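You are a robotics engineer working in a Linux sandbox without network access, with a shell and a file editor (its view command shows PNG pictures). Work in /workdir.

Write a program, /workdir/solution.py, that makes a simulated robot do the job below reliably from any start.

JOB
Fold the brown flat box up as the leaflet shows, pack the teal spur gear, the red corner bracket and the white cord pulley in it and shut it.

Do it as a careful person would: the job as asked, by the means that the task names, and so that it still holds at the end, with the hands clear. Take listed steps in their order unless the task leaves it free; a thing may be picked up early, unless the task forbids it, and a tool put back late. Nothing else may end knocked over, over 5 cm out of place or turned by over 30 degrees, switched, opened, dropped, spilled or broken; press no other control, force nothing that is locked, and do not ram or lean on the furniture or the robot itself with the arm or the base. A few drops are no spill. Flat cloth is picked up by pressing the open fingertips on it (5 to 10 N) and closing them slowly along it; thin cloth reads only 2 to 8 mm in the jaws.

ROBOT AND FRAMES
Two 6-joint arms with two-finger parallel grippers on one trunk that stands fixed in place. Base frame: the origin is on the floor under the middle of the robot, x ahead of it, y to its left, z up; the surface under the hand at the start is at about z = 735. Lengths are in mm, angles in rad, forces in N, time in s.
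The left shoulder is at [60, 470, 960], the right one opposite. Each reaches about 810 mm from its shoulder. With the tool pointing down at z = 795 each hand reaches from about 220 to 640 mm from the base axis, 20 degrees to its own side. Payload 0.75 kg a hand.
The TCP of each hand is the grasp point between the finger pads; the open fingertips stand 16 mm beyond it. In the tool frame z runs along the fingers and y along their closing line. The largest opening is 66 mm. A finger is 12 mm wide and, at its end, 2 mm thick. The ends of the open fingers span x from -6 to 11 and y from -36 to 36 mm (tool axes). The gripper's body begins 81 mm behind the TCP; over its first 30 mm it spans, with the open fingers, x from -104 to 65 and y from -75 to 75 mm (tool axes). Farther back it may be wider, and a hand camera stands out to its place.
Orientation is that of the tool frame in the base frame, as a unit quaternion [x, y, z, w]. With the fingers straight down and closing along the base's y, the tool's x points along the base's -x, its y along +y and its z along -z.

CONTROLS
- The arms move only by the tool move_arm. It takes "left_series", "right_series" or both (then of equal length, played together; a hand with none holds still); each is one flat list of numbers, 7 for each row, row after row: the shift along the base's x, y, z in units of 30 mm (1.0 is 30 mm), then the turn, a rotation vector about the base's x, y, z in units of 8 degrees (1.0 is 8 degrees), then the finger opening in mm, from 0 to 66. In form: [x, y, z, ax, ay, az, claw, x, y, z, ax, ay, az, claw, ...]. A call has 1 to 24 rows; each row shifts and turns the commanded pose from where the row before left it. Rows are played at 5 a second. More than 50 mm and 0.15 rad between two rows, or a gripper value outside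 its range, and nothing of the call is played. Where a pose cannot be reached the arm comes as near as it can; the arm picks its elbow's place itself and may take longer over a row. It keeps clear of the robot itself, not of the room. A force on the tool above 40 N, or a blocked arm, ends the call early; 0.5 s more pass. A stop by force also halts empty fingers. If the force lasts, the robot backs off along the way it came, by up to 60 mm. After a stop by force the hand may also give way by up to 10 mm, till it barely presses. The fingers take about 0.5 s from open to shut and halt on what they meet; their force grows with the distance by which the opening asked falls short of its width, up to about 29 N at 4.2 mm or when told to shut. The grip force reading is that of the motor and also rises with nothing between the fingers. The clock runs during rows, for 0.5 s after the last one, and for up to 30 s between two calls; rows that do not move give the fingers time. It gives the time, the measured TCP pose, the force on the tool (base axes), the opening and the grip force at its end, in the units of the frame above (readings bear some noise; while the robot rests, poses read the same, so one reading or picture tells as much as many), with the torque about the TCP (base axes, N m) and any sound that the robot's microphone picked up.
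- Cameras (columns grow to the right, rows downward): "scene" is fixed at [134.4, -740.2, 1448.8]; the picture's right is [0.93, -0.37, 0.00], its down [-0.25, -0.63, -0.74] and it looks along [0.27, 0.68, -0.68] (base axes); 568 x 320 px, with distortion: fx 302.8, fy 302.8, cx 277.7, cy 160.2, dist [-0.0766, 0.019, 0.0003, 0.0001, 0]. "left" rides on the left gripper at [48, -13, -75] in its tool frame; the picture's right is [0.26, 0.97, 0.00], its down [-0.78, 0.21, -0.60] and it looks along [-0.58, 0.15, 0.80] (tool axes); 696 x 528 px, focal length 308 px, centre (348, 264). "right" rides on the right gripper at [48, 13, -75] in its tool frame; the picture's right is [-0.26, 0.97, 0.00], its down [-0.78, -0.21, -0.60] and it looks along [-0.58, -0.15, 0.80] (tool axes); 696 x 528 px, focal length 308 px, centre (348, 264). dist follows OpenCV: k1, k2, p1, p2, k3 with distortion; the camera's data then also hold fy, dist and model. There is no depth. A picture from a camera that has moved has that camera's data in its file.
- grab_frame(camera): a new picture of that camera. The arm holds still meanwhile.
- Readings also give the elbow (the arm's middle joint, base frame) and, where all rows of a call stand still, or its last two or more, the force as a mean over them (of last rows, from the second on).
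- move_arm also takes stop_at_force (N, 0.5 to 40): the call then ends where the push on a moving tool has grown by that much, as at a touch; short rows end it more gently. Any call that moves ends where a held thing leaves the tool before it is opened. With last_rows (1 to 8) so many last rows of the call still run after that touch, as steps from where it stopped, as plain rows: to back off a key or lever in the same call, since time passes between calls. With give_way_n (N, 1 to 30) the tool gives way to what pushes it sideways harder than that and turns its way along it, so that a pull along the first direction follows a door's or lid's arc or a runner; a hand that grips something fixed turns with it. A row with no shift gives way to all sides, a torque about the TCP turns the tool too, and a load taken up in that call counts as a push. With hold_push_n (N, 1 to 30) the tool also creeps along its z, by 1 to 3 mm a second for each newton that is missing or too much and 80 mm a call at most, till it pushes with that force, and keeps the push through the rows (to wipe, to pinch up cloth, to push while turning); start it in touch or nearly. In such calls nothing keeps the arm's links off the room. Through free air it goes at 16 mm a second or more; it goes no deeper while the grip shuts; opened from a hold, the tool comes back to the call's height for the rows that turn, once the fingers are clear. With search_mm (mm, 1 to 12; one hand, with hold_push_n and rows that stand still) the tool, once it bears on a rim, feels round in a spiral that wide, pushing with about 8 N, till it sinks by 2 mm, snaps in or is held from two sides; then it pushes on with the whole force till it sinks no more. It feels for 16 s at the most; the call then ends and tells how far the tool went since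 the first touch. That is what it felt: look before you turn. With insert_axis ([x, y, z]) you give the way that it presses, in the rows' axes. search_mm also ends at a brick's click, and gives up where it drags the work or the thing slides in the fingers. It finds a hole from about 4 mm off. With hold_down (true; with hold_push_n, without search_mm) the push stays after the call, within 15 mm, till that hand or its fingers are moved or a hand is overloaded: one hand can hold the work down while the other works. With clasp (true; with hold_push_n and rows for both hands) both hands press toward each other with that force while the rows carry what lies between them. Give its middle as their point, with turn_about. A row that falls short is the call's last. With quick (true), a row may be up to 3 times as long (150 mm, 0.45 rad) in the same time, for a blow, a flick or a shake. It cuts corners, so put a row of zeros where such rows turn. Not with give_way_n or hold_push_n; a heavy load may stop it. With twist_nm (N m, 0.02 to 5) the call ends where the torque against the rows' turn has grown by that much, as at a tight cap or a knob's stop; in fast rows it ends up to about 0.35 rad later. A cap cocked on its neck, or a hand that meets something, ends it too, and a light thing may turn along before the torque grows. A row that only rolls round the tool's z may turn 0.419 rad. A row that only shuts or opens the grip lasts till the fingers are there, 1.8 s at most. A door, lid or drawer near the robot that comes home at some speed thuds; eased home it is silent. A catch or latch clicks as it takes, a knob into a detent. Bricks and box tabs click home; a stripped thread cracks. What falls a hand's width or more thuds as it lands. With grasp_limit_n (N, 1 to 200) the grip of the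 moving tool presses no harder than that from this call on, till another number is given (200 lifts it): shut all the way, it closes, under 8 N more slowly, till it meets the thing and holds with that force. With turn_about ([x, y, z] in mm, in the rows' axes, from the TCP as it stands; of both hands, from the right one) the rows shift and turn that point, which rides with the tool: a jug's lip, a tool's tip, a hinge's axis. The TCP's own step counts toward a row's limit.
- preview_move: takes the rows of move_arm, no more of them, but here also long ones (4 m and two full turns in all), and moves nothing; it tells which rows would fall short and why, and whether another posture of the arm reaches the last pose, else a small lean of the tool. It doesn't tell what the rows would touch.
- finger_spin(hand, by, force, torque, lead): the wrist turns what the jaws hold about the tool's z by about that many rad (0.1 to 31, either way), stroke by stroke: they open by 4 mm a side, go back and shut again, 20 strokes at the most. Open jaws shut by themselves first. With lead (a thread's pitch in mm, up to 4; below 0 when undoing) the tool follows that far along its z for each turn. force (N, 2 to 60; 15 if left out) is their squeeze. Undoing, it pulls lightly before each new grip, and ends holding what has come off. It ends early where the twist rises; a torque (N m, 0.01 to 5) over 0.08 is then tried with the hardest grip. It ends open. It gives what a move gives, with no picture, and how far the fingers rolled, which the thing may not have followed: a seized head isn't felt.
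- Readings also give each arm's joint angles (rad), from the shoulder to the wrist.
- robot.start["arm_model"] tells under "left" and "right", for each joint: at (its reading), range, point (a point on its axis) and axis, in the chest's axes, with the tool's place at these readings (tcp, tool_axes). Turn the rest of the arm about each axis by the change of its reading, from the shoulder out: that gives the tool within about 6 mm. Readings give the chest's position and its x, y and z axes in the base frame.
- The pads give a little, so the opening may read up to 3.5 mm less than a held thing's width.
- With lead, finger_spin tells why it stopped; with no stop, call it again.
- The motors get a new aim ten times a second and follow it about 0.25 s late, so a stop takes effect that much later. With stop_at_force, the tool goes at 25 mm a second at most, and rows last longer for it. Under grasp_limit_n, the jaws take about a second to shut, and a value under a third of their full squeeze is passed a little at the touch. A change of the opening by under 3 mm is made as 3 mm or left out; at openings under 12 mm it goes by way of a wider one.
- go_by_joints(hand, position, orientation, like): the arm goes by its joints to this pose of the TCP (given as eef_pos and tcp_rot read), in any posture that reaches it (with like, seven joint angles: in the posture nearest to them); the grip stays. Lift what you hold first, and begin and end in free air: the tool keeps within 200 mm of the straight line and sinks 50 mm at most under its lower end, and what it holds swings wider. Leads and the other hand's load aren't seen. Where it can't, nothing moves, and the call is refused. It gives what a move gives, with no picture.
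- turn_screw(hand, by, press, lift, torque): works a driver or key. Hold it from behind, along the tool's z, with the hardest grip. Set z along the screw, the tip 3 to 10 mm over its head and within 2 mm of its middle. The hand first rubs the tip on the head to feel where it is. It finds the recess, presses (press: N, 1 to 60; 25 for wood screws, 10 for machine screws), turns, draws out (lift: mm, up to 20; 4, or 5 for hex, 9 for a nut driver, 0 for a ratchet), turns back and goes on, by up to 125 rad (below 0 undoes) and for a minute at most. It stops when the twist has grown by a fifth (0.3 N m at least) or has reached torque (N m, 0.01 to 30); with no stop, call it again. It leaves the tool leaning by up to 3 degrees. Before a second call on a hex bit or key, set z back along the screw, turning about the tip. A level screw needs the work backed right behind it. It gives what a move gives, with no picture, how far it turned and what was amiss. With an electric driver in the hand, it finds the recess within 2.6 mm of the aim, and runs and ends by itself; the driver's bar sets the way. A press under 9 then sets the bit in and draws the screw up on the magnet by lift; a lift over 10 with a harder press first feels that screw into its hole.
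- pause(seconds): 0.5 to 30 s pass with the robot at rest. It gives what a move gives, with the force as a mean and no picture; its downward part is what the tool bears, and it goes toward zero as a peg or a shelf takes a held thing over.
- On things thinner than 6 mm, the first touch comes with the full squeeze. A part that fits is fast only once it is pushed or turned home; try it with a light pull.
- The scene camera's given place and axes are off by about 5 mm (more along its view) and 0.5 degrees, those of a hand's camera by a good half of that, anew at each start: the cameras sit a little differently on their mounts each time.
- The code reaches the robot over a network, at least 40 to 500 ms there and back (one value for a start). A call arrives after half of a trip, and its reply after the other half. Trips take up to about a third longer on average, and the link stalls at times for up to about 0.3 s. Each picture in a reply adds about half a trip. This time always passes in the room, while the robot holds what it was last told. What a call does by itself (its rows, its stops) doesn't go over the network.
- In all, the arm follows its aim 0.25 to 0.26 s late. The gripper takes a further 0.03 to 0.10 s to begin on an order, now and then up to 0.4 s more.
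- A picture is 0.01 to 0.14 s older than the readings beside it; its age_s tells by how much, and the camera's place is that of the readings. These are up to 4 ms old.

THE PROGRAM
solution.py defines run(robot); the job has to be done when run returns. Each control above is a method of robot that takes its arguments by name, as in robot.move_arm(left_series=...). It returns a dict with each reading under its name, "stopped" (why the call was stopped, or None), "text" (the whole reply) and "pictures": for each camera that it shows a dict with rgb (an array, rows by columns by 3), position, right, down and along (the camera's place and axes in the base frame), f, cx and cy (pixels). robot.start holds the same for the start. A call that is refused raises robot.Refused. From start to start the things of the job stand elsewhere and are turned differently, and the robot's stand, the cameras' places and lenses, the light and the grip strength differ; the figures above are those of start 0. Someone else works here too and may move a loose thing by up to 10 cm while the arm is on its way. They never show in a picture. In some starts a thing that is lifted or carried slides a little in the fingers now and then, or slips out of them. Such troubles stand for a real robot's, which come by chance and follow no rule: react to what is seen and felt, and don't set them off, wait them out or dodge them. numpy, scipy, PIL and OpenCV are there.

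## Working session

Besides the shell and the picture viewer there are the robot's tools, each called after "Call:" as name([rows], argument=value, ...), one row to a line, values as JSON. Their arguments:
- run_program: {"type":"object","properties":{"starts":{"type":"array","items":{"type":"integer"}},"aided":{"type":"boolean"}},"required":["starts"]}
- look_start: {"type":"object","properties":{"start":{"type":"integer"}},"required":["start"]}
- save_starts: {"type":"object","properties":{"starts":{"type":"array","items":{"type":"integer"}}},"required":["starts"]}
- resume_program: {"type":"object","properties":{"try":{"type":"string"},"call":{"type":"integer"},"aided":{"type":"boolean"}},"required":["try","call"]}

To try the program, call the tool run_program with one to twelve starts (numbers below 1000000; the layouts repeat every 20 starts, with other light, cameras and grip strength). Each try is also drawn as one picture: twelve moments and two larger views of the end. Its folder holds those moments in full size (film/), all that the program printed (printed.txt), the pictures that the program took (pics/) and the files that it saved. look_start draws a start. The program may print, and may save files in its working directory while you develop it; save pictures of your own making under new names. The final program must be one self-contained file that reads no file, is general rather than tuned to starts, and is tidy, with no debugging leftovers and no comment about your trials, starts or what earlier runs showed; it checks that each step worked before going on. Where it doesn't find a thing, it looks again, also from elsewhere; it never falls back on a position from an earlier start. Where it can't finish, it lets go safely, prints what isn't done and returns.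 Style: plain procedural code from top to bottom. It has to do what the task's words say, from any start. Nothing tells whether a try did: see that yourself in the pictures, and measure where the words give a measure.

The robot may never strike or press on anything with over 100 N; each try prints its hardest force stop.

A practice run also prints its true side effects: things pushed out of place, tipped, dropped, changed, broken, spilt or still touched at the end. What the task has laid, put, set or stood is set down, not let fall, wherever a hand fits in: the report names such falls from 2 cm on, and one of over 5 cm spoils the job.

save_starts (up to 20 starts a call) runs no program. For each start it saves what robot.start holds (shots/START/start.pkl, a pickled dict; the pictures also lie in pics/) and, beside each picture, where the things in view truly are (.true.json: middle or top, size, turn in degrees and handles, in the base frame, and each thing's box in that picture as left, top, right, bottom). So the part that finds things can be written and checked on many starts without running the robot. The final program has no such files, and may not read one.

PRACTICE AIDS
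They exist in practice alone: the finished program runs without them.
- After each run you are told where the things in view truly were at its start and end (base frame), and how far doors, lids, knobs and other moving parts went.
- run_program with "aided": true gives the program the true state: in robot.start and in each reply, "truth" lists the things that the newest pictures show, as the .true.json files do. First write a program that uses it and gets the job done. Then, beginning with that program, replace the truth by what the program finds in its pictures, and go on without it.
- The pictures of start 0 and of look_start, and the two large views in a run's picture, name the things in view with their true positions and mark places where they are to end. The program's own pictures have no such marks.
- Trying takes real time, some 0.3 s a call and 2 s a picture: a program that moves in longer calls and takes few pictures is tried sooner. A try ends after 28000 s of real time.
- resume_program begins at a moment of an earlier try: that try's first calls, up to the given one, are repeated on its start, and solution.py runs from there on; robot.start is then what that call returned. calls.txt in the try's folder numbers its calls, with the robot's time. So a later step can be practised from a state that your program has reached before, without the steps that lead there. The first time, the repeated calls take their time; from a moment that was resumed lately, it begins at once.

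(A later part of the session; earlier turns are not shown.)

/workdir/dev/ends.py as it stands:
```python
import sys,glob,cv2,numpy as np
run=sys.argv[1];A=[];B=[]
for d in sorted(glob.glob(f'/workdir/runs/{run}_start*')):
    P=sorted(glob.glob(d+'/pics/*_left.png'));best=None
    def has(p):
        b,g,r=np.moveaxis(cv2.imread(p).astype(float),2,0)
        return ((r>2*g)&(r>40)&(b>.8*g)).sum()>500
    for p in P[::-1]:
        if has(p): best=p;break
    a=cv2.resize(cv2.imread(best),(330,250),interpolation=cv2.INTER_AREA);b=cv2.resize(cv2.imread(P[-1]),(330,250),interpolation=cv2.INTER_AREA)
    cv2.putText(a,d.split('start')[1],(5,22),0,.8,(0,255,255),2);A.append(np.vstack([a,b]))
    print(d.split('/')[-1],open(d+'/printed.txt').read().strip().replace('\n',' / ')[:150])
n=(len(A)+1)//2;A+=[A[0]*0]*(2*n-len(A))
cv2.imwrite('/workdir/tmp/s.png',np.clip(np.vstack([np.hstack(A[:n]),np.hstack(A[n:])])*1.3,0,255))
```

Call:
run_program(starts=[61,63,66,69,72])

```text
start 61: the program ran to its end; ended at 1231 s after 451 calls; force stops 0; side effects: none; picture: runs/073_start61/film.png
truly, at the start (base frame, mm): brown flat box middle [395.0, -16.0, 736.0], turned 153.0 degrees; teal spur gear middle [349.0, 333.0, 743.0], turned 104.0 degrees; brown flat box inside top [395.0, -18.0, 738.0], turned 153.0 degrees; red corner bracket middle [526.0, 231.0, 743.0], turned -34.0 degrees; white cord pulley middle [376.0, 248.0, 743.0], turned -49.0 degrees; brown flat box back wall middle [344.0, -117.0, 736.0], turned to -0.0 degrees (shut 90.0, open 0.0); brown flat box right side middle [290.0, 37.0, 736.0], turned to 0.0 degrees (shut 90.0, open 0.0); brown flat box right back ear middle [239.0, -63.0, 736.0], turned to 0.0 degrees (shut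 90.0, open 0.0); brown flat box left side middle [501.0, -70.0, 736.0], turned to -0.0 degrees (shut 90.0, open 0.0); brown flat box left back ear middle [449.0, -170.0, 736.0], turned to 0.0 degrees (shut 90.0, open 0.0); brown flat box lid middle [295.0, -214.0, 736.0], turned to -0.0 degrees (shut 90.0, open 0.0); brown flat box front wall middle [447.0, 85.0, 736.0], turned to -0.0 degrees (shut 90.0, open 0.0); brown flat box right lid wing middle [197.0, -168.0, 736.0], turned to 0.0 degrees (shut 90.0, open 0.0); brown flat box right front ear middle [341.0, 137.0, 736.0], turned to -0.0 degrees (shut 90.0, open 0.0); brown flat box wall top middle [460.0, 111.0, 736.0], turned to -0.0 degrees (shut 90.0, open 0.0); brown flat box left lid wing middle [389.0, -265.0, 736.0], turned to 0.0 degrees (shut 90.0, open 0.0)
truly, at the end (base frame, mm): brown flat box right back ear middle [295.0, -93.0, 763.0], turned to 89.5 degrees (shut 90.0, open 0.0); brown flat box wall top middle [362.0, 73.0, 789.0], turned to 94.7 degrees (shut 90.0, open 0.0); brown flat box back wall middle [357.0, -98.0, 763.0], turned to 87.7 degrees (shut 90.0, open 0.0); brown flat box front wall middle [362.0, 76.0, 763.0], turned to 89.5 degrees (shut 90.0, open 0.0); brown flat box inner wall middle [362.0, 69.0, 763.0], turned to 84.6 degrees (shut 90.0, open 0.0); brown flat box lid flap middle [362.0, 64.0, 763.0], turned to 86.1 degrees (shut 90.0, open 0.0); brown flat box lid middle [359.0, -18.0, 787.0], turned to 93.7 degrees (shut 90.0, open 0.0); brown flat box right lid wing middle [275.0, -13.0, 767.0], turned to 96.2 degrees (shut 90.0, open 0.0); brown flat box right side middle [268.0, -8.0, 763.0], turned to 89.8 degrees (shut 90.0, open 0.0); brown flat box left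 lid wing middle [444.0, -17.0, 767.0], turned to 95.4 degrees (shut 90.0, open 0.0); brown flat box left side middle [451.0, -13.0, 763.0], turned to 90.2 degrees (shut 90.0, open 0.0)
truly, parts that move: brown flat box back wall turns from 90 (shut) to 0 (open) degrees: -0 at the start, -2.5 to 90.5 on the way, 87.7 at the end; brown flat box right side turns from 90 (shut) to 0 (open) degrees: 0 at the start, 0 to 146 on the way, 89.8 at the end; brown flat box right back ear turns from 90 (shut) to 0 (open) degrees: 0 at the start, -27 to 146.6 on the way, 89.5 at the end; brown flat box left side turns from 90 (shut) to 0 (open) degrees: -0 at the start, -0 to 151 on the way, 90.2 at the end; brown flat box left back ear turns from 90 (shut) to 0 (open) degrees: 0 at the start, -44.2 to 147.4 on the way, 89.5 at the end; brown flat box lid turns from 90 (shut) to 0 (open) degrees: -0 at the start, -0.8 to 93.7 on the way, 93.7 at the end; brown flat box front wall turns from 90 (shut) to 0 (open) degrees: -0 at the start, -0.7 to 90.5 on the way, 89.5 at the end; brown flat box right lid wing turns from 90 (shut) to 0 (open) degrees: 0 at the start, 0 to 165.1 on the way, 96.2 at the end
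The box is folded, packed and shut.

start 63: the program ran to its end; ended at 1449 s after 493 calls; force stops 0; side effects: none; picture: runs/073_start63/film.png
truly, at the start (base frame, mm): brown flat box middle [394.0, -111.0, 736.0], turned -162.0 degrees; teal spur gear middle [310.0, 184.0, 743.0], turned 67.0 degrees; brown flat box inside top [395.0, -113.0, 738.0], turned -162.0 degrees; red corner bracket middle [501.0, 269.0, 743.0], turned -143.0 degrees; white cord pulley middle [514.0, 100.0, 743.0], turned -59.0 degrees; brown flat box right side middle [282.0, -148.0, 736.0], turned to 0.0 degrees (shut 90.0, open 0.0); brown flat box right front ear middle [247.0, -41.0, 736.0], turned to -0.0 degrees (shut 90.0, open 0.0); brown flat box right back ear middle [317.0, -255.0, 736.0], turned to 0.0 degrees (shut 90.0, open 0.0); brown flat box front wall middle [359.0, -4.0, 736.0], turned to -0.0 degrees (shut 90.0, open 0.0); brown flat box back wall middle [430.0, -219.0, 736.0], turned to -0.0 degrees (shut 90.0, open 0.0); brown flat box wall top middle [349.0, 25.0, 736.0], turned to -0.0 degrees (shut 90.0, open 0.0); brown flat box inner wall middle [340.0, 53.0, 736.0], turned to -0.0 degrees (shut 90.0, open 0.0); brown flat box left side middle [507.0, -74.0, 736.0], turned to 0.0 degrees (shut 90.0, open 0.0); brown flat box left front ear middle [471.0, 33.0, 736.0], turned to -0.0 degrees (shut 90.0, open 0.0); brown flat box left back ear middle [542.0, -181.0, 736.0], turned to 0.0 degrees (shut 90.0, open 0.0); brown flat box right lid wing middle [362.0, -358.0, 736.0], turned to 0.0 degrees (shut 90.0, open 0.0)
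truly, at the end (base frame, mm): brown flat box wall top middle [364.0, 88.0, 789.0], turned to 93.9 degrees (shut 90.0, open 0.0); brown flat box right back ear middle [303.0, -79.0, 763.0], turned to 89.5 degrees (shut 90.0, open 0.0); brown flat box front wall middle [364.0, 92.0, 763.0], turned to 89.5 degrees (shut 90.0, open 0.0); brown flat box back wall middle [365.0, -83.0, 763.0], turned to 87.7 degrees (shut 90.0, open 0.0); brown flat box inner wall middle [364.0, 85.0, 763.0], turned to 85.3 degrees (shut 90.0, open 0.0); brown flat box lid flap middle [364.0, 80.0, 765.0], turned to 86.6 degrees (shut 90.0, open 0.0); brown flat box lid middle [364.0, -2.0, 788.0], turned to 93.1 degrees (shut 90.0, open 0.0); brown flat box right lid wing middle [280.0, 0.0, 768.0], turned to 96.0 degrees (shut 90.0, open 0.0); brown flat box right side middle [273.0, 4.0, 763.0], turned to 89.8 degrees (shut 90.0, open 0.0); brown flat box left lid wing middle [449.0, 2.0, 768.0], turned to 96.2 degrees (shut 90.0, open 0.0); brown flat box left side middle [456.0, 6.0, 763.0], turned to 89.8 degrees (shut 90.0, open 0.0)
truly, parts that move: brown flat box right side turns from 90 (shut) to 0 (open) degrees: 0 at the start, 0 to 147 on the way, 89.8 at the end; brown flat box right front ear turns from 90 (shut) to 0 (open) degrees: -0 at the start, -28.1 to 146.4 on the way, 89.6 at the end; brown flat box right back ear turns from 90 (shut) to 0 (open) degrees: 0 at the start, -28.1 to 147 on the way, 89.5 at the end; brown flat box front wall turns from 90 (shut) to 0 (open) degrees: -0 at the start, -2.3 to 90.5 on the way, 89.5 at the end; brown flat box back wall turns from 90 (shut) to 0 (open) degrees: -0 at the start, -1 to 90.5 on the way, 87.7 at the end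; brown flat box wall top turns from 90 (shut) to 0 (open) degrees: -0 at the start, -0.1 to 97.3 on the way, 93.9 at the end; brown flat box inner wall turns from 90 (shut) to 0 (open) degrees: -0 at the start, -0 to 109.4 on the way, 85.3 at the end; brown flat box left side turns from 90 (shut) to 0 (open) degrees: 0 at the start, 0 to 148.4 on the way, 89.8 at the end
The box is folded, packed and shut.

start 66: the program ran to its end; ended at 1194 s after 494 calls; force stops 0; side effects: none; picture: runs/073_start66/film.png
truly, at the start (base frame, mm): brown flat box middle [468.0, -201.0, 736.0], turned 179.0 degrees; teal spur gear middle [446.0, 144.0, 743.0], turned -86.0 degrees; brown flat box inside top [468.0, -203.0, 738.0], turned 179.0 degrees; red corner bracket middle [332.0, 23.0, 743.0], turned 152.0 degrees; white cord pulley middle [577.0, 158.0, 743.0], turned 102.0 degrees; brown flat box right side middle [350.0, -198.0, 736.0], turned to 0.0 degrees (shut 90.0, open 0.0); brown flat box right back ear middle [347.0, -311.0, 736.0], turned to 0.0 degrees (shut 90.0, open 0.0); brown flat box right front ear middle [353.0, -86.0, 736.0], turned to -0.0 degrees (shut 90.0, open 0.0); brown flat box back wall middle [465.0, -314.0, 736.0], turned to -0.0 degrees (shut 90.0, open 0.0); brown flat box front wall middle [471.0, -88.0, 736.0], turned to -0.0 degrees (shut 90.0, open 0.0); brown flat box wall top middle [472.0, -58.0, 736.0], turned to -0.0 degrees (shut 90.0, open 0.0); brown flat box inner wall middle [472.0, -29.0, 736.0], turned to -0.0 degrees (shut 90.0, open 0.0); brown flat box left side middle [586.0, -204.0, 736.0], turned to 0.0 degrees (shut 90.0, open 0.0); brown flat box right lid wing middle [355.0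, -423.0, 736.0], turned to 0.0 degrees (shut 90.0, open 0.0); brown flat box lid middle [463.0, -422.0, 736.0], turned to 0.0 degrees (shut 90.0, open 0.0); brown flat box left back ear middle [583.0, -317.0, 736.0], turned to 0.0 degrees (shut 90.0, open 0.0)
truly, at the end (base frame, mm): brown flat box right back ear middle [310.0, -87.0, 763.0], turned to 89.5 degrees (shut 90.0, open 0.0); brown flat box wall top middle [371.0, 81.0, 789.0], turned to 92.2 degrees (shut 90.0, open 0.0); brown flat box back wall middle [372.0, -91.0, 763.0], turned to 87.7 degrees (shut 90.0, open 0.0); brown flat box front wall middle [371.0, 84.0, 763.0], turned to 89.5 degrees (shut 90.0, open 0.0); brown flat box inner wall middle [371.0, 77.0, 763.0], turned to 87.1 degrees (shut 90.0, open 0.0); brown flat box lid flap middle [371.0, 72.0, 765.0], turned to 86.6 degrees (shut 90.0, open 0.0); brown flat box right lid wing middle [287.0, -7.0, 768.0], turned to 95.9 degrees (shut 90.0, open 0.0); brown flat box lid middle [372.0, -10.0, 788.0], turned to 93.1 degrees (shut 90.0, open 0.0); brown flat box right side middle [280.0, -3.0, 763.0], turned to 89.6 degrees (shut 90.0, open 0.0); brown flat box left lid wing middle [457.0, -7.0, 768.0], turned to 94.4 degrees (shut 90.0, open 0.0); brown flat box left side middle [463.0, -3.0, 763.0], turned to 89.6 degrees (shut 90.0, open 0.0)
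truly, parts that move: brown flat box right side turns from 90 (shut) to 0 (open) degrees: 0 at the start, 0 to 146.1 on the way, 89.6 at the end; brown flat box right back ear turns from 90 (shut) to 0 (open) degrees: 0 at the start, -27.2 to 146.3 on the way, 89.5 at the end; brown flat box right front ear turns from 90 (shut) to 0 (open) degrees: -0 at the start, -27.2 to 146.5 on the way, 89.6 at the end; brown flat box back wall turns from 90 (shut) to 0 (open) degrees: -0 at the start, -1.8 to 90.5 on the way, 87.7 at the end; brown flat box front wall turns from 90 (shut) to 0 (open) degrees: -0 at the start, -0 to 90.5 on the way, 89.5 at the end; brown flat box wall top turns from 90 (shut) to 0 (open) degrees: -0 at the start, -0.1 to 96.9 on the way, 92.2 at the end; brown flat box inner wall turns from 90 (shut) to 0 (open) degrees: -0 at the start, -0 to 109.1 on the way, 87.1 at the end; brown flat box left side turns from 90 (shut) to 0 (open) degrees: 0 at the start, 0 to 149 on the way, 89.6 at the end
The box is folded, packed and shut.

start 69: the program ran to its end; ended at 1182 s after 471 calls; force stops 0; side effects: none; picture: runs/073_start69/film.png
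truly, at the start (base frame, mm): brown flat box middle [346.0, -61.0, 736.0], turned 175.0 degrees; teal spur gear middle [264.0, 234.0, 743.0], turned -113.0 degrees; brown flat box inside top [346.0, -63.0, 738.0], turned 175.0 degrees; red corner bracket middle [381.0, 215.0, 743.0], turned 30.0 degrees; white cord pulley middle [456.0, 172.0, 743.0], turned 156.0 degrees; brown flat box back wall middle [336.0, -174.0, 736.0], turned to -0.0 degrees (shut 90.0, open 0.0); brown flat box right side middle [229.0, -50.0, 736.0], turned to 0.0 degrees (shut 90.0, open 0.0); brown flat box left side middle [464.0, -72.0, 736.0], turned to 0.0 degrees (shut 90.0, open 0.0); brown flat box front wall middle [357.0, 51.0, 736.0], turned to -0.0 degrees (shut 90.0, open 0.0); brown flat box right back ear middle [218.0, -162.0, 736.0], turned to 0.0 degrees (shut 90.0, open 0.0); brown flat box left back ear middle [453.0, -184.0, 736.0], turned to 0.0 degrees (shut 90.0, open 0.0); brown flat box wall top middle [359.0, 81.0, 736.0], turned to -0.0 degrees (shut 90.0, open 0.0); brown flat box inner wall middle [362.0, 110.0, 736.0], turned to -0.0 degrees (shut 90.0, open 0.0); brown flat box right front ear middle [239.0, 62.0, 736.0], turned to -0.0 degrees (shut 90.0, open 0.0); brown flat box left front ear middle [474.0, 40.0, 736.0], turned to -0.0 degrees (shut 90.0, open 0.0); brown flat box lid middle [326.0, -282.0, 736.0], turned to 0.0 degrees (shut 90.0, open 0.0)
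truly, at the end (base frame, mm): brown flat box right back ear middle [294.0, -89.0, 763.0], turned to 89.5 degrees (shut 90.0, open 0.0); brown flat box wall top middle [360.0, 76.0, 790.0], turned to 88.6 degrees (shut 90.0, open 0.0); brown flat box back wall middle [356.0, -95.0, 763.0], turned to 87.7 degrees (shut 90.0, open 0.0); brown flat box front wall middle [360.0, 80.0, 763.0], turned to 89.5 degrees (shut 90.0, open 0.0); brown flat box lid flap middle [360.0, 68.0, 764.0], turned to 86.4 degrees (shut 90.0, open 0.0); brown flat box lid middle [358.0, -14.0, 788.0], turned to 93.4 degrees (shut 90.0, open 0.0); brown flat box right lid wing middle [273.0, -9.0, 767.0], turned to 95.6 degrees (shut 90.0, open 0.0); brown flat box right side middle [266.0, -5.0, 763.0], turned to 89.5 degrees (shut 90.0, open 0.0); brown flat box left lid wing middle [443.0, -13.0, 767.0], turned to 96.8 degrees (shut 90.0, open 0.0); brown flat box left side middle [450.0, -9.0, 763.0], turned to 89.5 degrees (shut 90.0, open 0.0)
truly, parts that move: brown flat box back wall turns from 90 (shut) to 0 (open) degrees: -0 at the start, -1.7 to 90.5 on the way, 87.7 at the end; brown flat box right side turns from 90 (shut) to 0 (open) degrees: 0 at the start, 0 to 143.5 on the way, 89.5 at the end; brown flat box left side turns from 90 (shut) to 0 (open) degrees: 0 at the start, 0 to 147.5 on the way, 89.5 at the end; brown flat box front wall turns from 90 (shut) to 0 (open) degrees: -0 at the start, -0.7 to 90.5 on the way, 89.5 at the end; brown flat box right back ear turns from 90 (shut) to 0 (open) degrees: 0 at the start, -19.9 to 146.9 on the way, 89.5 at the end; brown flat box left back ear turns from 90 (shut) to 0 (open) degrees: 0 at the start, -30.2 to 146.8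 on the way, 89.5 at the end; brown flat box wall top turns from 90 (shut) to 0 (open) degrees: -0 at the start, -0.1 to 89.7 on the way, 88.6 at the end; brown flat box inner wall turns from 90 (shut) to 0 (open) degrees: -0 at the start, -0 to 120.7 on the way, 90.6 at the end
The box is folded, packed and shut.

start 72: the program ran to its end; ended at 1128 s after 458 calls; force stops 0; side effects: none; picture: runs/073_start72/film.png
truly, at the start (base frame, mm): brown flat box middle [406.0, -68.0, 736.0], turned 167.0 degrees; teal spur gear middle [505.0, 209.0, 743.0], turned -57.0 degrees; brown flat box inside top [405.0, -69.0, 738.0], turned 167.0 degrees; red corner bracket middle [608.0, 279.0, 743.0], turned 165.0 degrees; white cord pulley middle [377.0, 234.0, 743.0], turned 77.0 degrees; brown flat box inner wall middle [444.0, 100.0, 736.0], turned to -0.0 degrees (shut 90.0, open 0.0); brown flat box wall top middle [438.0, 72.0, 736.0], turned to -0.0 degrees (shut 90.0, open 0.0); brown flat box right side middle [291.0, -41.0, 736.0], turned to 0.0 degrees (shut 90.0, open 0.0); brown flat box right back ear middle [265.0, -151.0, 736.0], turned to 0.0 degrees (shut 90.0, open 0.0); brown flat box right front ear middle [316.0, 68.0, 736.0], turned to -0.0 degrees (shut 90.0, open 0.0); brown flat box front wall middle [431.0, 43.0, 736.0], turned to -0.0 degrees (shut 90.0, open 0.0); brown flat box back wall middle [380.0, -178.0, 736.0], turned to -0.0 degrees (shut 90.0, open 0.0); brown flat box left front ear middle [546.0, 15.0, 736.0], turned to -0.0 degrees (shut 90.0, open 0.0); brown flat box right lid wing middle [250.0, -263.0, 736.0], turned to 0.0 degrees (shut 90.0, open 0.0); brown flat box lid middle [356.0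, -283.0, 736.0], turned to 0.0 degrees (shut 90.0, open 0.0); brown flat box left side middle [521.0, -94.0, 736.0], turned to 0.0 degrees (shut 90.0, open 0.0)
truly, at the end (base frame, mm): brown flat box right back ear middle [299.0, -90.0, 763.0], turned to 89.5 degrees (shut 90.0, open 0.0); brown flat box back wall middle [361.0, -99.0, 763.0], turned to 87.7 degrees (shut 90.0, open 0.0); brown flat box wall top middle [372.0, 72.0, 790.0], turned to 88.0 degrees (shut 90.0, open 0.0); brown flat box front wall middle [372.0, 75.0, 763.0], turned to 89.5 degrees (shut 90.0, open 0.0); brown flat box inner wall middle [372.0, 68.0, 764.0], turned to 91.2 degrees (shut 90.0, open 0.0); brown flat box lid flap middle [371.0, 64.0, 765.0], turned to 86.6 degrees (shut 90.0, open 0.0); brown flat box lid middle [366.0, -18.0, 788.0], turned to 93.2 degrees (shut 90.0, open 0.0); brown flat box right lid wing middle [281.0, -10.0, 768.0], turned to 95.3 degrees (shut 90.0, open 0.0); brown flat box right side middle [275.0, -5.0, 763.0], turned to 89.4 degrees (shut 90.0, open 0.0); brown flat box left lid wing middle [451.0, -21.0, 768.0], turned to 96.0 degrees (shut 90.0, open 0.0); brown flat box left side middle [458.0, -17.0, 763.0], turned to 89.4 degrees (shut 90.0, open 0.0)
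truly, parts that move: brown flat box inner wall turns from 90 (shut) to 0 (open) degrees: -0 at the start, -0 to 123.8 on the way, 91.2 at the end; brown flat box wall top turns from 90 (shut) to 0 (open) degrees: -0 at the start, -0.2 to 88.3 on the way, 88 at the end; brown flat box right side turns from 90 (shut) to 0 (open) degrees: 0 at the start, 0 to 145.5 on the way, 89.4 at the end; brown flat box right back ear turns from 90 (shut) to 0 (open) degrees: 0 at the start, -25.6 to 146.4 on the way, 89.5 at the end; brown flat box right front ear turns from 90 (shut) to 0 (open) degrees: -0 at the start, -25.6 to 146.6 on the way, 89.6 at the end; brown flat box front wall turns from 90 (shut) to 0 (open) degrees: -0 at the start, -0.5 to 90.5 on the way, 89.5 at the end; brown flat box back wall turns from 90 (shut) to 0 (open) degrees: -0 at the start, -1.9 to 90.5 on the way, 87.7 at the end; brown flat box left front ear turns from 90 (shut) to 0 (open) degrees: -0 at the start, -38.3 to 147 on the way, 89.6 at the end
The box is folded, packed and shut.
```

```bash
cd /workdir; cmp solution.py tmp/final_v4.py && echo same
```

```text
same
```

Call:
run_program(starts=[74,75,76,78,79])

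```text
start 74: the program ran to its end; ended at 1246 s after 504 calls; force stops 0; side effects: none; picture: runs/074_start74/film.png
truly, at the start (base frame, mm): brown flat box middle [342.0, -94.0, 736.0], turned -179.0 degrees; teal spur gear middle [551.0, 82.0, 743.0], turned 81.0 degrees; brown flat box inside top [342.0, -95.0, 738.0], turned -179.0 degrees; red corner bracket middle [461.0, 141.0, 743.0], turned 18.0 degrees; white cord pulley middle [349.0, 231.0, 743.0], turned 33.0 degrees; brown flat box back wall middle [345.0, -207.0, 736.0], turned to -0.0 degrees (shut 90.0, open 0.0); brown flat box left side middle [460.0, -91.0, 736.0], turned to 0.0 degrees (shut 90.0, open 0.0); brown flat box left back ear middle [463.0, -203.0, 736.0], turned to 0.0 degrees (shut 90.0, open 0.0); brown flat box lid middle [347.0, -315.0, 736.0], turned to 0.0 degrees (shut 90.0, open 0.0); brown flat box front wall middle [339.0, 20.0, 736.0], turned to -0.0 degrees (shut 90.0, open 0.0); brown flat box right side middle [224.0, -96.0, 736.0], turned to 0.0 degrees (shut 90.0, open 0.0); brown flat box right back ear middle [227.0, -209.0, 736.0], turned to 0.0 degrees (shut 90.0, open 0.0); brown flat box left lid wing middle [455.0, -316.0, 736.0], turned to 0.0 degrees (shut 90.0, open 0.0); brown flat box left front ear middle [457.0, 22.0, 736.0], turned to -0.0 degrees (shut 90.0, open 0.0); brown flat box wall top middle [339.0, 49.0, 736.0], turned to -0.0 degrees (shut 90.0, open 0.0); brown flat box inner wall middle [338.0, 79.0, 736.0], turned to -0.0 degrees (shut 90.0, open 0.0)
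truly, at the end (base frame, mm): brown flat box right back ear middle [308.0, -86.0, 763.0], turned to 89.5 degrees (shut 90.0, open 0.0); brown flat box wall top middle [371.0, 81.0, 790.0], turned to 90.4 degrees (shut 90.0, open 0.0); brown flat box back wall middle [370.0, -91.0, 763.0], turned to 87.7 degrees (shut 90.0, open 0.0); brown flat box front wall middle [371.0, 84.0, 763.0], turned to 89.5 degrees (shut 90.0, open 0.0); brown flat box inner wall middle [371.0, 77.0, 763.0], turned to 88.9 degrees (shut 90.0, open 0.0); brown flat box lid flap middle [371.0, 72.0, 765.0], turned to 86.5 degrees (shut 90.0, open 0.0); brown flat box lid middle [370.0, -10.0, 788.0], turned to 93.3 degrees (shut 90.0, open 0.0); brown flat box right lid wing middle [286.0, -7.0, 767.0], turned to 95.9 degrees (shut 90.0, open 0.0); brown flat box right side middle [279.0, -3.0, 763.0], turned to 89.4 degrees (shut 90.0, open 0.0); brown flat box left lid wing middle [455.0, -7.0, 768.0], turned to 97.2 degrees (shut 90.0, open 0.0); brown flat box left side middle [462.0, -3.0, 763.0], turned to 89.4 degrees (shut 90.0, open 0.0)
truly, parts that move: brown flat box back wall turns from 90 (shut) to 0 (open) degrees: -0 at the start, -1.2 to 90.5 on the way, 87.7 at the end; brown flat box left side turns from 90 (shut) to 0 (open) degrees: 0 at the start, 0 to 147.4 on the way, 89.4 at the end; brown flat box left back ear turns from 90 (shut) to 0 (open) degrees: 0 at the start, -29.8 to 146 on the way, 89.5 at the end; brown flat box lid turns from 90 (shut) to 0 (open) degrees: 0 at the start, -0.2 to 93.3 on the way, 93.3 at the end; brown flat box front wall turns from 90 (shut) to 0 (open) degrees: -0 at the start, -2.2 to 90.6 on the way, 89.5 at the end; brown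 flat box right side turns from 90 (shut) to 0 (open) degrees: 0 at the start, 0 to 145.3 on the way, 89.4 at the end; brown flat box right back ear turns from 90 (shut) to 0 (open) degrees: 0 at the start, -25 to 146.9 on the way, 89.5 at the end; brown flat box left lid wing turns from 90 (shut) to 0 (open) degrees: 0 at the start, 0 to 163.9 on the way, 97.2 at the end
The box is folded, packed and shut.

start 75: the program ran to its end; ended at 1398 s after 504 calls; force stops 0; side effects: none; picture: runs/074_start75/film.png
truly, at the start (base frame, mm): brown flat box middle [463.0, -79.0, 736.0], turned -170.0 degrees; teal spur gear middle [342.0, 183.0, 743.0], turned 145.0 degrees; brown flat box inside top [463.0, -81.0, 738.0], turned -170.0 degrees; red corner bracket middle [540.0, 184.0, 743.0], turned -164.0 degrees; white cord pulley middle [416.0, 157.0, 743.0], turned -87.0 degrees; brown flat box right side middle [347.0, -100.0, 736.0], turned to 0.0 degrees (shut 90.0, open 0.0); brown flat box right back ear middle [367.0, -211.0, 736.0], turned to 0.0 degrees (shut 90.0, open 0.0); brown flat box back wall middle [483.0, -191.0, 736.0], turned to -0.0 degrees (shut 90.0, open 0.0); brown flat box right front ear middle [327.0, 11.0, 736.0], turned to -0.0 degrees (shut 90.0, open 0.0); brown flat box front wall middle [443.0, 32.0, 736.0], turned to -0.0 degrees (shut 90.0, open 0.0); brown flat box right lid wing middle [397.0, -320.0, 736.0], turned to 0.0 degrees (shut 90.0, open 0.0); brown flat box lid middle [502.0, -297.0, 736.0], turned to 0.0 degrees (shut 90.0, open 0.0); brown flat box wall top middle [438.0, 61.0, 736.0], turned to -0.0 degrees (shut 90.0, open 0.0); brown flat box left side middle [579.0, -59.0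, 736.0], turned to 0.0 degrees (shut 90.0, open 0.0); brown flat box left back ear middle [599.0, -170.0, 736.0], turned to 0.0 degrees (shut 90.0, open 0.0); brown flat box inner wall middle [433.0, 90.0, 736.0], turned to -0.0 degrees (shut 90.0, open 0.0)
truly, at the end (base frame, mm): brown flat box wall top middle [383.0, 73.0, 790.0], turned to 89.8 degrees (shut 90.0, open 0.0); brown flat box back wall middle [378.0, -98.0, 763.0], turned to 87.8 degrees (shut 90.0, open 0.0); brown flat box front wall middle [383.0, 77.0, 763.0], turned to 89.5 degrees (shut 90.0, open 0.0); brown flat box inner wall middle [383.0, 70.0, 763.0], turned to 89.4 degrees (shut 90.0, open 0.0); brown flat box lid flap middle [383.0, 65.0, 762.0], turned to 85.7 degrees (shut 90.0, open 0.0); brown flat box lid middle [380.0, -17.0, 787.0], turned to 94.1 degrees (shut 90.0, open 0.0); brown flat box right lid wing middle [296.0, -12.0, 766.0], turned to 96.4 degrees (shut 90.0, open 0.0); brown flat box right side middle [289.0, -7.0, 763.0], turned to 89.6 degrees (shut 90.0, open 0.0); brown flat box left lid wing middle [465.0, -17.0, 766.0], turned to 96.1 degrees (shut 90.0, open 0.0); brown flat box left side middle [472.0, -13.0, 763.0], turned to 89.6 degrees (shut 90.0, open 0.0)
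truly, parts that move: brown flat box right side turns from 90 (shut) to 0 (open) degrees: 0 at the start, 0 to 144.4 on the way, 89.6 at the end; brown flat box right back ear turns from 90 (shut) to 0 (open) degrees: 0 at the start, -22.6 to 146.7 on the way, 89.5 at the end; brown flat box back wall turns from 90 (shut) to 0 (open) degrees: -0 at the start, -1.6 to 90.5 on the way, 87.8 at the end; brown flat box right front ear turns from 90 (shut) to 0 (open) degrees: -0 at the start, -22.7 to 146.5 on the way, 89.6 at the end; brown flat box front wall turns from 90 (shut) to 0 (open) degrees: -0 at the start, -1.4 to 90.5 on the way, 89.5 at the end; brown flat box right lid wing turns from 90 (shut) to 0 (open) degrees: 0 at the start, -0.4 to 163.6 on the way, 96.4 at the end; brown flat box lid turns from 90 (shut) to 0 (open) degrees: 0 at the start, -0.6 to 94.1 on the way, 94.1 at the end; brown flat box wall top turns from 90 (shut) to 0 (open) degrees: -0 at the start, -0.1 to 90.8 on the way, 89.8 at the end
The box is folded, packed and shut.

start 76: the program ran to its end; ended at 1286 s after 490 calls; force stops 0; side effects: none; picture: runs/074_start76/film.png
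truly, at the start (base frame, mm): brown flat box middle [454.0, -75.0, 736.0], turned -172.0 degrees; teal spur gear middle [466.0, 289.0, 743.0], turned -171.0 degrees; brown flat box inside top [455.0, -77.0, 738.0], turned -172.0 degrees; red corner bracket middle [612.0, 173.0, 743.0], turned 174.0 degrees; white cord pulley middle [297.0, 248.0, 743.0], turned 102.0 degrees; brown flat box right side middle [337.0, -92.0, 736.0], turned to 0.0 degrees (shut 90.0, open 0.0); brown flat box right front ear middle [322.0, 20.0, 736.0], turned to -0.0 degrees (shut 90.0, open 0.0); brown flat box right back ear middle [353.0, -203.0, 736.0], turned to 0.0 degrees (shut 90.0, open 0.0); brown flat box front wall middle [439.0, 37.0, 736.0], turned to -0.0 degrees (shut 90.0, open 0.0); brown flat box back wall middle [470.0, -188.0, 736.0], turned to -0.0 degrees (shut 90.0, open 0.0); brown flat box wall top middle [435.0, 66.0, 736.0], turned to -0.0 degrees (shut 90.0, open 0.0); brown flat box inner wall middle [431.0, 96.0, 736.0], turned to -0.0 degrees (shut 90.0, open 0.0); brown flat box right lid wing middle [379.0, -313.0, 736.0], turned to 0.0 degrees (shut 90.0, open 0.0); brown flat box left side middle [572.0, -59.0, 736.0], turned to 0.0 degrees (shut 90.0, open 0.0); brown flat box lid middle [485.0, -295.0, 736.0], turned to 0.0 degrees (shut 90.0, open 0.0); brown flat box left front ear middle [556.0, 52.0, 736.0], turned to -0.0 degrees (shut 90.0, open 0.0)
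truly, at the end (base frame, mm): brown flat box right back ear middle [314.0, -100.0, 763.0], turned to 89.6 degrees (shut 90.0, open 0.0); brown flat box back wall middle [376.0, -107.0, 763.0], turned to 87.7 degrees (shut 90.0, open 0.0); brown flat box wall top middle [383.0, 64.0, 790.0], turned to 86.7 degrees (shut 90.0, open 0.0); brown flat box front wall middle [383.0, 67.0, 763.0], turned to 89.5 degrees (shut 90.0, open 0.0); brown flat box inner wall middle [383.0, 60.0, 764.0], turned to 92.5 degrees (shut 90.0, open 0.0); brown flat box lid flap middle [383.0, 56.0, 764.0], turned to 86.4 degrees (shut 90.0, open 0.0); brown flat box lid middle [379.0, -26.0, 788.0], turned to 93.4 degrees (shut 90.0, open 0.0); brown flat box right lid wing middle [295.0, -20.0, 767.0], turned to 98.0 degrees (shut 90.0, open 0.0); brown flat box right side middle [288.0, -16.0, 763.0], turned to 89.5 degrees (shut 90.0, open 0.0); brown flat box left lid wing middle [464.0, -27.0, 767.0], turned to 96.1 degrees (shut 90.0, open 0.0); brown flat box left side middle [471.0, -23.0, 763.0], turned to 89.5 degrees (shut 90.0, open 0.0)
truly, parts that move: brown flat box right side turns from 90 (shut) to 0 (open) degrees: 0 at the start, 0 to 146.4 on the way, 89.5 at the end; brown flat box right front ear turns from 90 (shut) to 0 (open) degrees: -0 at the start, -27.9 to 147.1 on the way, 89.6 at the end; brown flat box right back ear turns from 90 (shut) to 0 (open) degrees: 0 at the start, -27.9 to 146.7 on the way, 89.6 at the end; brown flat box front wall turns from 90 (shut) to 0 (open) degrees: -0 at the start, -0.1 to 90.5 on the way, 89.5 at the end; brown flat box back wall turns from 90 (shut) to 0 (open) degrees: -0 at the start, -2.8 to 90.5 on the way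, 87.7 at the end; brown flat box wall top turns from 90 (shut) to 0 (open) degrees: -0 at the start, -0.1 to 86.9 on the way, 86.7 at the end; brown flat box inner wall turns from 90 (shut) to 0 (open) degrees: -0 at the start, -0 to 120.1 on the way, 92.5 at the end; brown flat box right lid wing turns from 90 (shut) to 0 (open) degrees: 0 at the start, -0.1 to 165.3 on the way, 98 at the end
The box is folded, packed and shut.

start 78: the program ran to its end; ended at 1299 s after 508 calls; force stops 0; side effects: none; picture: runs/074_start78/film.png
truly, at the start (base frame, mm): brown flat box middle [432.0, -192.0, 736.0], turned 152.0 degrees; teal spur gear middle [441.0, 99.0, 743.0], turned -152.0 degrees; brown flat box inside top [431.0, -194.0, 738.0], turned 152.0 degrees; red corner bracket middle [297.0, -15.0, 743.0], turned -85.0 degrees; white cord pulley middle [309.0, 160.0, 743.0], turned 149.0 degrees; brown flat box back wall middle [379.0, -292.0, 736.0], turned to -0.0 degrees (shut 90.0, open 0.0); brown flat box right back ear middle [275.0, -235.0, 736.0], turned to 0.0 degrees (shut 90.0, open 0.0); brown flat box right side middle [328.0, -136.0, 736.0], turned to 0.0 degrees (shut 90.0, open 0.0); brown flat box left back ear middle [483.0, -347.0, 736.0], turned to 0.0 degrees (shut 90.0, open 0.0); brown flat box left side middle [536.0, -248.0, 736.0], turned to -0.0 degrees (shut 90.0, open 0.0); brown flat box lid middle [327.0, -387.0, 736.0], turned to 0.0 degrees (shut 90.0, open 0.0); brown flat box front wall middle [486.0, -92.0, 736.0], turned to -0.0 degrees (shut 90.0, open 0.0); brown flat box right lid wing middle [231.0, -339.0, 736.0], turned to 0.0 degrees (shut 90.0, open 0.0); brown flat box right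 front ear middle [382.0, -37.0, 736.0], turned to -0.0 degrees (shut 90.0, open 0.0); brown flat box wall top middle [500.0, -66.0, 736.0], turned to -0.0 degrees (shut 90.0, open 0.0); brown flat box left lid wing middle [420.0, -441.0, 736.0], turned to 0.0 degrees (shut 90.0, open 0.0)
truly, at the end (base frame, mm): brown flat box wall top middle [374.0, 84.0, 790.0], turned to 87.3 degrees (shut 90.0, open 0.0); brown flat box right back ear middle [310.0, -82.0, 763.0], turned to 89.6 degrees (shut 90.0, open 0.0); brown flat box back wall middle [372.0, -87.0, 763.0], turned to 87.7 degrees (shut 90.0, open 0.0); brown flat box front wall middle [374.0, 88.0, 763.0], turned to 89.5 degrees (shut 90.0, open 0.0); brown flat box inner wall middle [374.0, 80.0, 764.0], turned to 91.9 degrees (shut 90.0, open 0.0); brown flat box lid flap middle [374.0, 76.0, 763.0], turned to 86.0 degrees (shut 90.0, open 0.0); brown flat box lid middle [373.0, -6.0, 787.0], turned to 93.8 degrees (shut 90.0, open 0.0); brown flat box right lid wing middle [288.0, -2.0, 767.0], turned to 94.8 degrees (shut 90.0, open 0.0); brown flat box right side middle [281.0, 2.0, 763.0], turned to 89.5 degrees (shut 90.0, open 0.0); brown flat box left lid wing middle [458.0, -5.0, 767.0], turned to 96.1 degrees (shut 90.0, open 0.0); brown flat box left side middle [465.0, 0.0, 763.0], turned to 89.5 degrees (shut 90.0, open 0.0)
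truly, parts that move: brown flat box back wall turns from 90 (shut) to 0 (open) degrees: -0 at the start, -1.7 to 90.5 on the way, 87.7 at the end; brown flat box right back ear turns from 90 (shut) to 0 (open) degrees: 0 at the start, -25.8 to 146.4 on the way, 89.6 at the end; brown flat box right side turns from 90 (shut) to 0 (open) degrees: 0 at the start, 0 to 145.6 on the way, 89.5 at the end; brown flat box left back ear turns from 90 (shut) to 0 (open) degrees: 0 at the start, -29.6 to 146.8 on the way, 89.6 at the end; brown flat box left side turns from 90 (shut) to 0 (open) degrees: -0 at the start, -0 to 147.3 on the way, 89.5 at the end; brown flat box lid turns from 90 (shut) to 0 (open) degrees: 0 at the start, -0.6 to 93.8 on the way, 93.8 at the end; brown flat box front wall turns from 90 (shut) to 0 (open) degrees: -0 at the start, -1.2 to 90.6 on the way, 89.5 at the end; brown flat box right lid wing turns from 90 (shut) to 0 (open) degrees: 0 at the start, 0 to 161.5 on the way, 94.8 at the end
The box is folded, packed and shut.

start 79: the program ran to its end; ended at 1254 s after 506 calls; force stops 0; side effects: none; picture: runs/074_start79/film.png
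truly, at the start (base frame, mm): brown flat box middle [406.0, -127.0, 736.0], turned 179.0 degrees; teal spur gear middle [422.0, 232.0, 743.0], turned 46.0 degrees; brown flat box inside top [406.0, -129.0, 738.0], turned 179.0 degrees; red corner bracket middle [352.0, 127.0, 743.0], turned 12.0 degrees; white cord pulley middle [448.0, 118.0, 743.0], turned 77.0 degrees; brown flat box right side middle [288.0, -126.0, 736.0], turned to 0.0 degrees (shut 90.0, open 0.0); brown flat box front wall middle [408.0, -14.0, 736.0], turned to -0.0 degrees (shut 90.0, open 0.0); brown flat box back wall middle [405.0, -241.0, 736.0], turned to -0.0 degrees (shut 90.0, open 0.0); brown flat box left side middle [525.0, -129.0, 736.0], turned to 0.0 degrees (shut 90.0, open 0.0); brown flat box inner wall middle [409.0, 45.0, 736.0], turned to -0.0 degrees (shut 90.0, open 0.0); brown flat box wall top middle [409.0, 16.0, 736.0], turned to -0.0 degrees (shut 90.0, open 0.0); brown flat box right back ear middle [287.0, -238.0, 736.0], turned to 0.0 degrees (shut 90.0, open 0.0); brown flat box left front ear middle [526.0, -17.0, 736.0], turned to -0.0 degrees (shut 90.0, open 0.0); brown flat box left back ear middle [523.0, -242.0, 736.0], turned to 0.0 degrees (shut 90.0, open 0.0); brown flat box lid middle [403.0, -349.0, 736.0], turned to 0.0 degrees (shut 90.0, open 0.0); brown flat box right lid wing middle [296.0, -350.0, 736.0], turned to 0.0 degrees (shut 90.0, open 0.0)
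truly, at the end (base frame, mm): brown flat box right back ear middle [305.0, -92.0, 763.0], turned to 89.6 degrees (shut 90.0, open 0.0); brown flat box back wall middle [367.0, -96.0, 763.0], turned to 87.8 degrees (shut 90.0, open 0.0); brown flat box wall top middle [366.0, 75.0, 790.0], turned to 88.2 degrees (shut 90.0, open 0.0); brown flat box front wall middle [366.0, 79.0, 763.0], turned to 89.5 degrees (shut 90.0, open 0.0); brown flat box inner wall middle [366.0, 72.0, 764.0], turned to 91.0 degrees (shut 90.0, open 0.0); brown flat box lid flap middle [366.0, 67.0, 762.0], turned to 85.8 degrees (shut 90.0, open 0.0); brown flat box right lid wing middle [282.0, -13.0, 766.0], turned to 96.6 degrees (shut 90.0, open 0.0); brown flat box lid middle [367.0, -15.0, 787.0], turned to 94.0 degrees (shut 90.0, open 0.0); brown flat box right side middle [275.0, -9.0, 763.0], turned to 89.6 degrees (shut 90.0, open 0.0); brown flat box left lid wing middle [451.0, -12.0, 766.0], turned to 97.8 degrees (shut 90.0, open 0.0); brown flat box left side middle [458.0, -8.0, 763.0], turned to 89.6 degrees (shut 90.0, open 0.0)
truly, parts that move: brown flat box right side turns from 90 (shut) to 0 (open) degrees: 0 at the start, 0 to 143.2 on the way, 89.6 at the end; brown flat box front wall turns from 90 (shut) to 0 (open) degrees: -0 at the start, -0 to 90.6 on the way, 89.5 at the end; brown flat box back wall turns from 90 (shut) to 0 (open) degrees: -0 at the start, -2.1 to 90.5 on the way, 87.8 at the end; brown flat box left side turns from 90 (shut) to 0 (open) degrees: 0 at the start, 0 to 147.5 on the way, 89.6 at the end; brown flat box inner wall turns from 90 (shut) to 0 (open) degrees: -0 at the start, -0 to 120.3 on the way, 91 at the end; brown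 flat box wall top turns from 90 (shut) to 0 (open) degrees: -0 at the start, -0.1 to 88.5 on the way, 88.2 at the end; brown flat box right back ear turns from 90 (shut) to 0 (open) degrees: 0 at the start, -19.1 to 146.6 on the way, 89.6 at the end; brown flat box left front ear turns from 90 (shut) to 0 (open) degrees: -0 at the start, -30.5 to 147 on the way, 89.6 at the end
The box is folded, packed and shut.
```

```bash
cd /workdir && cmp solution.py tmp/final_v4.py && cmp solution.py runs/074_start79/solution.py && echo "solution.py = tested version"; python3 dev/ends.py '07[34]' 2>/dev/null
```

```text
solution.py = tested version
073_start61 The box is folded, packed and shut.
073_start63 The box is folded, packed and shut.
073_start66 The box is folded, packed and shut.
073_start69 The box is folded, packed and shut.
073_start72 The box is folded, packed and shut.
074_start74 The box is folded, packed and shut.
074_start75 The box is folded, packed and shut.
074_start76 The box is folded, packed and shut.
074_start78 The box is folded, packed and shut.
074_start79 The box is folded, packed and shut.
```

View /workdir/tmp/s.png

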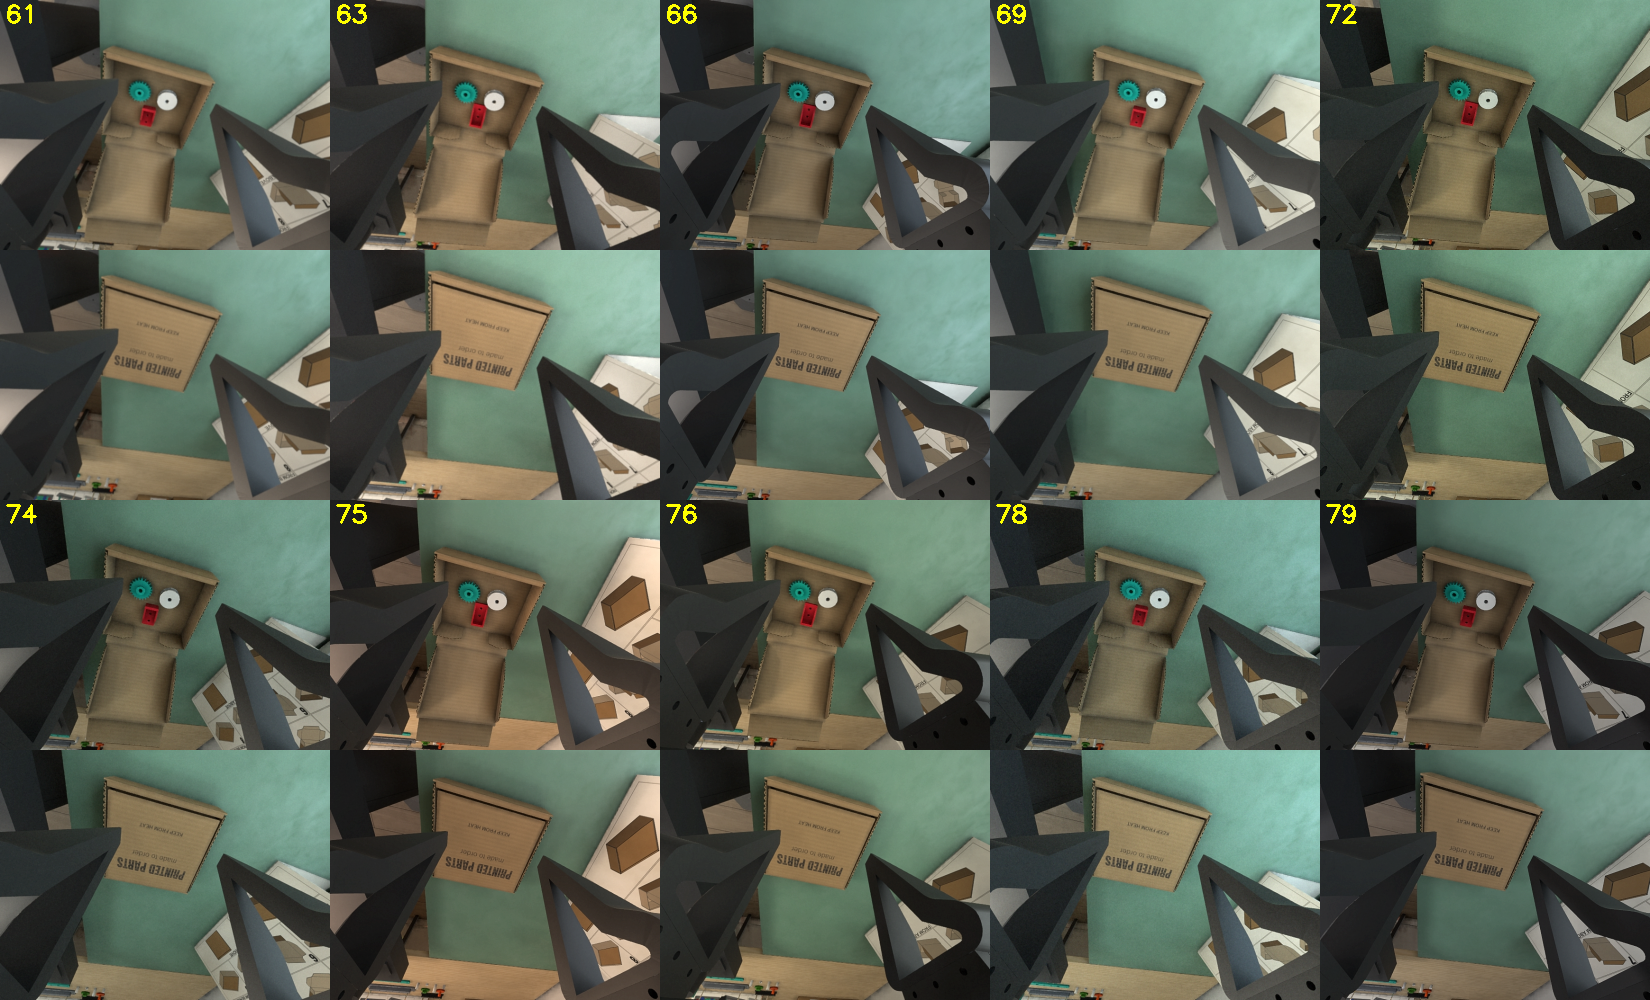

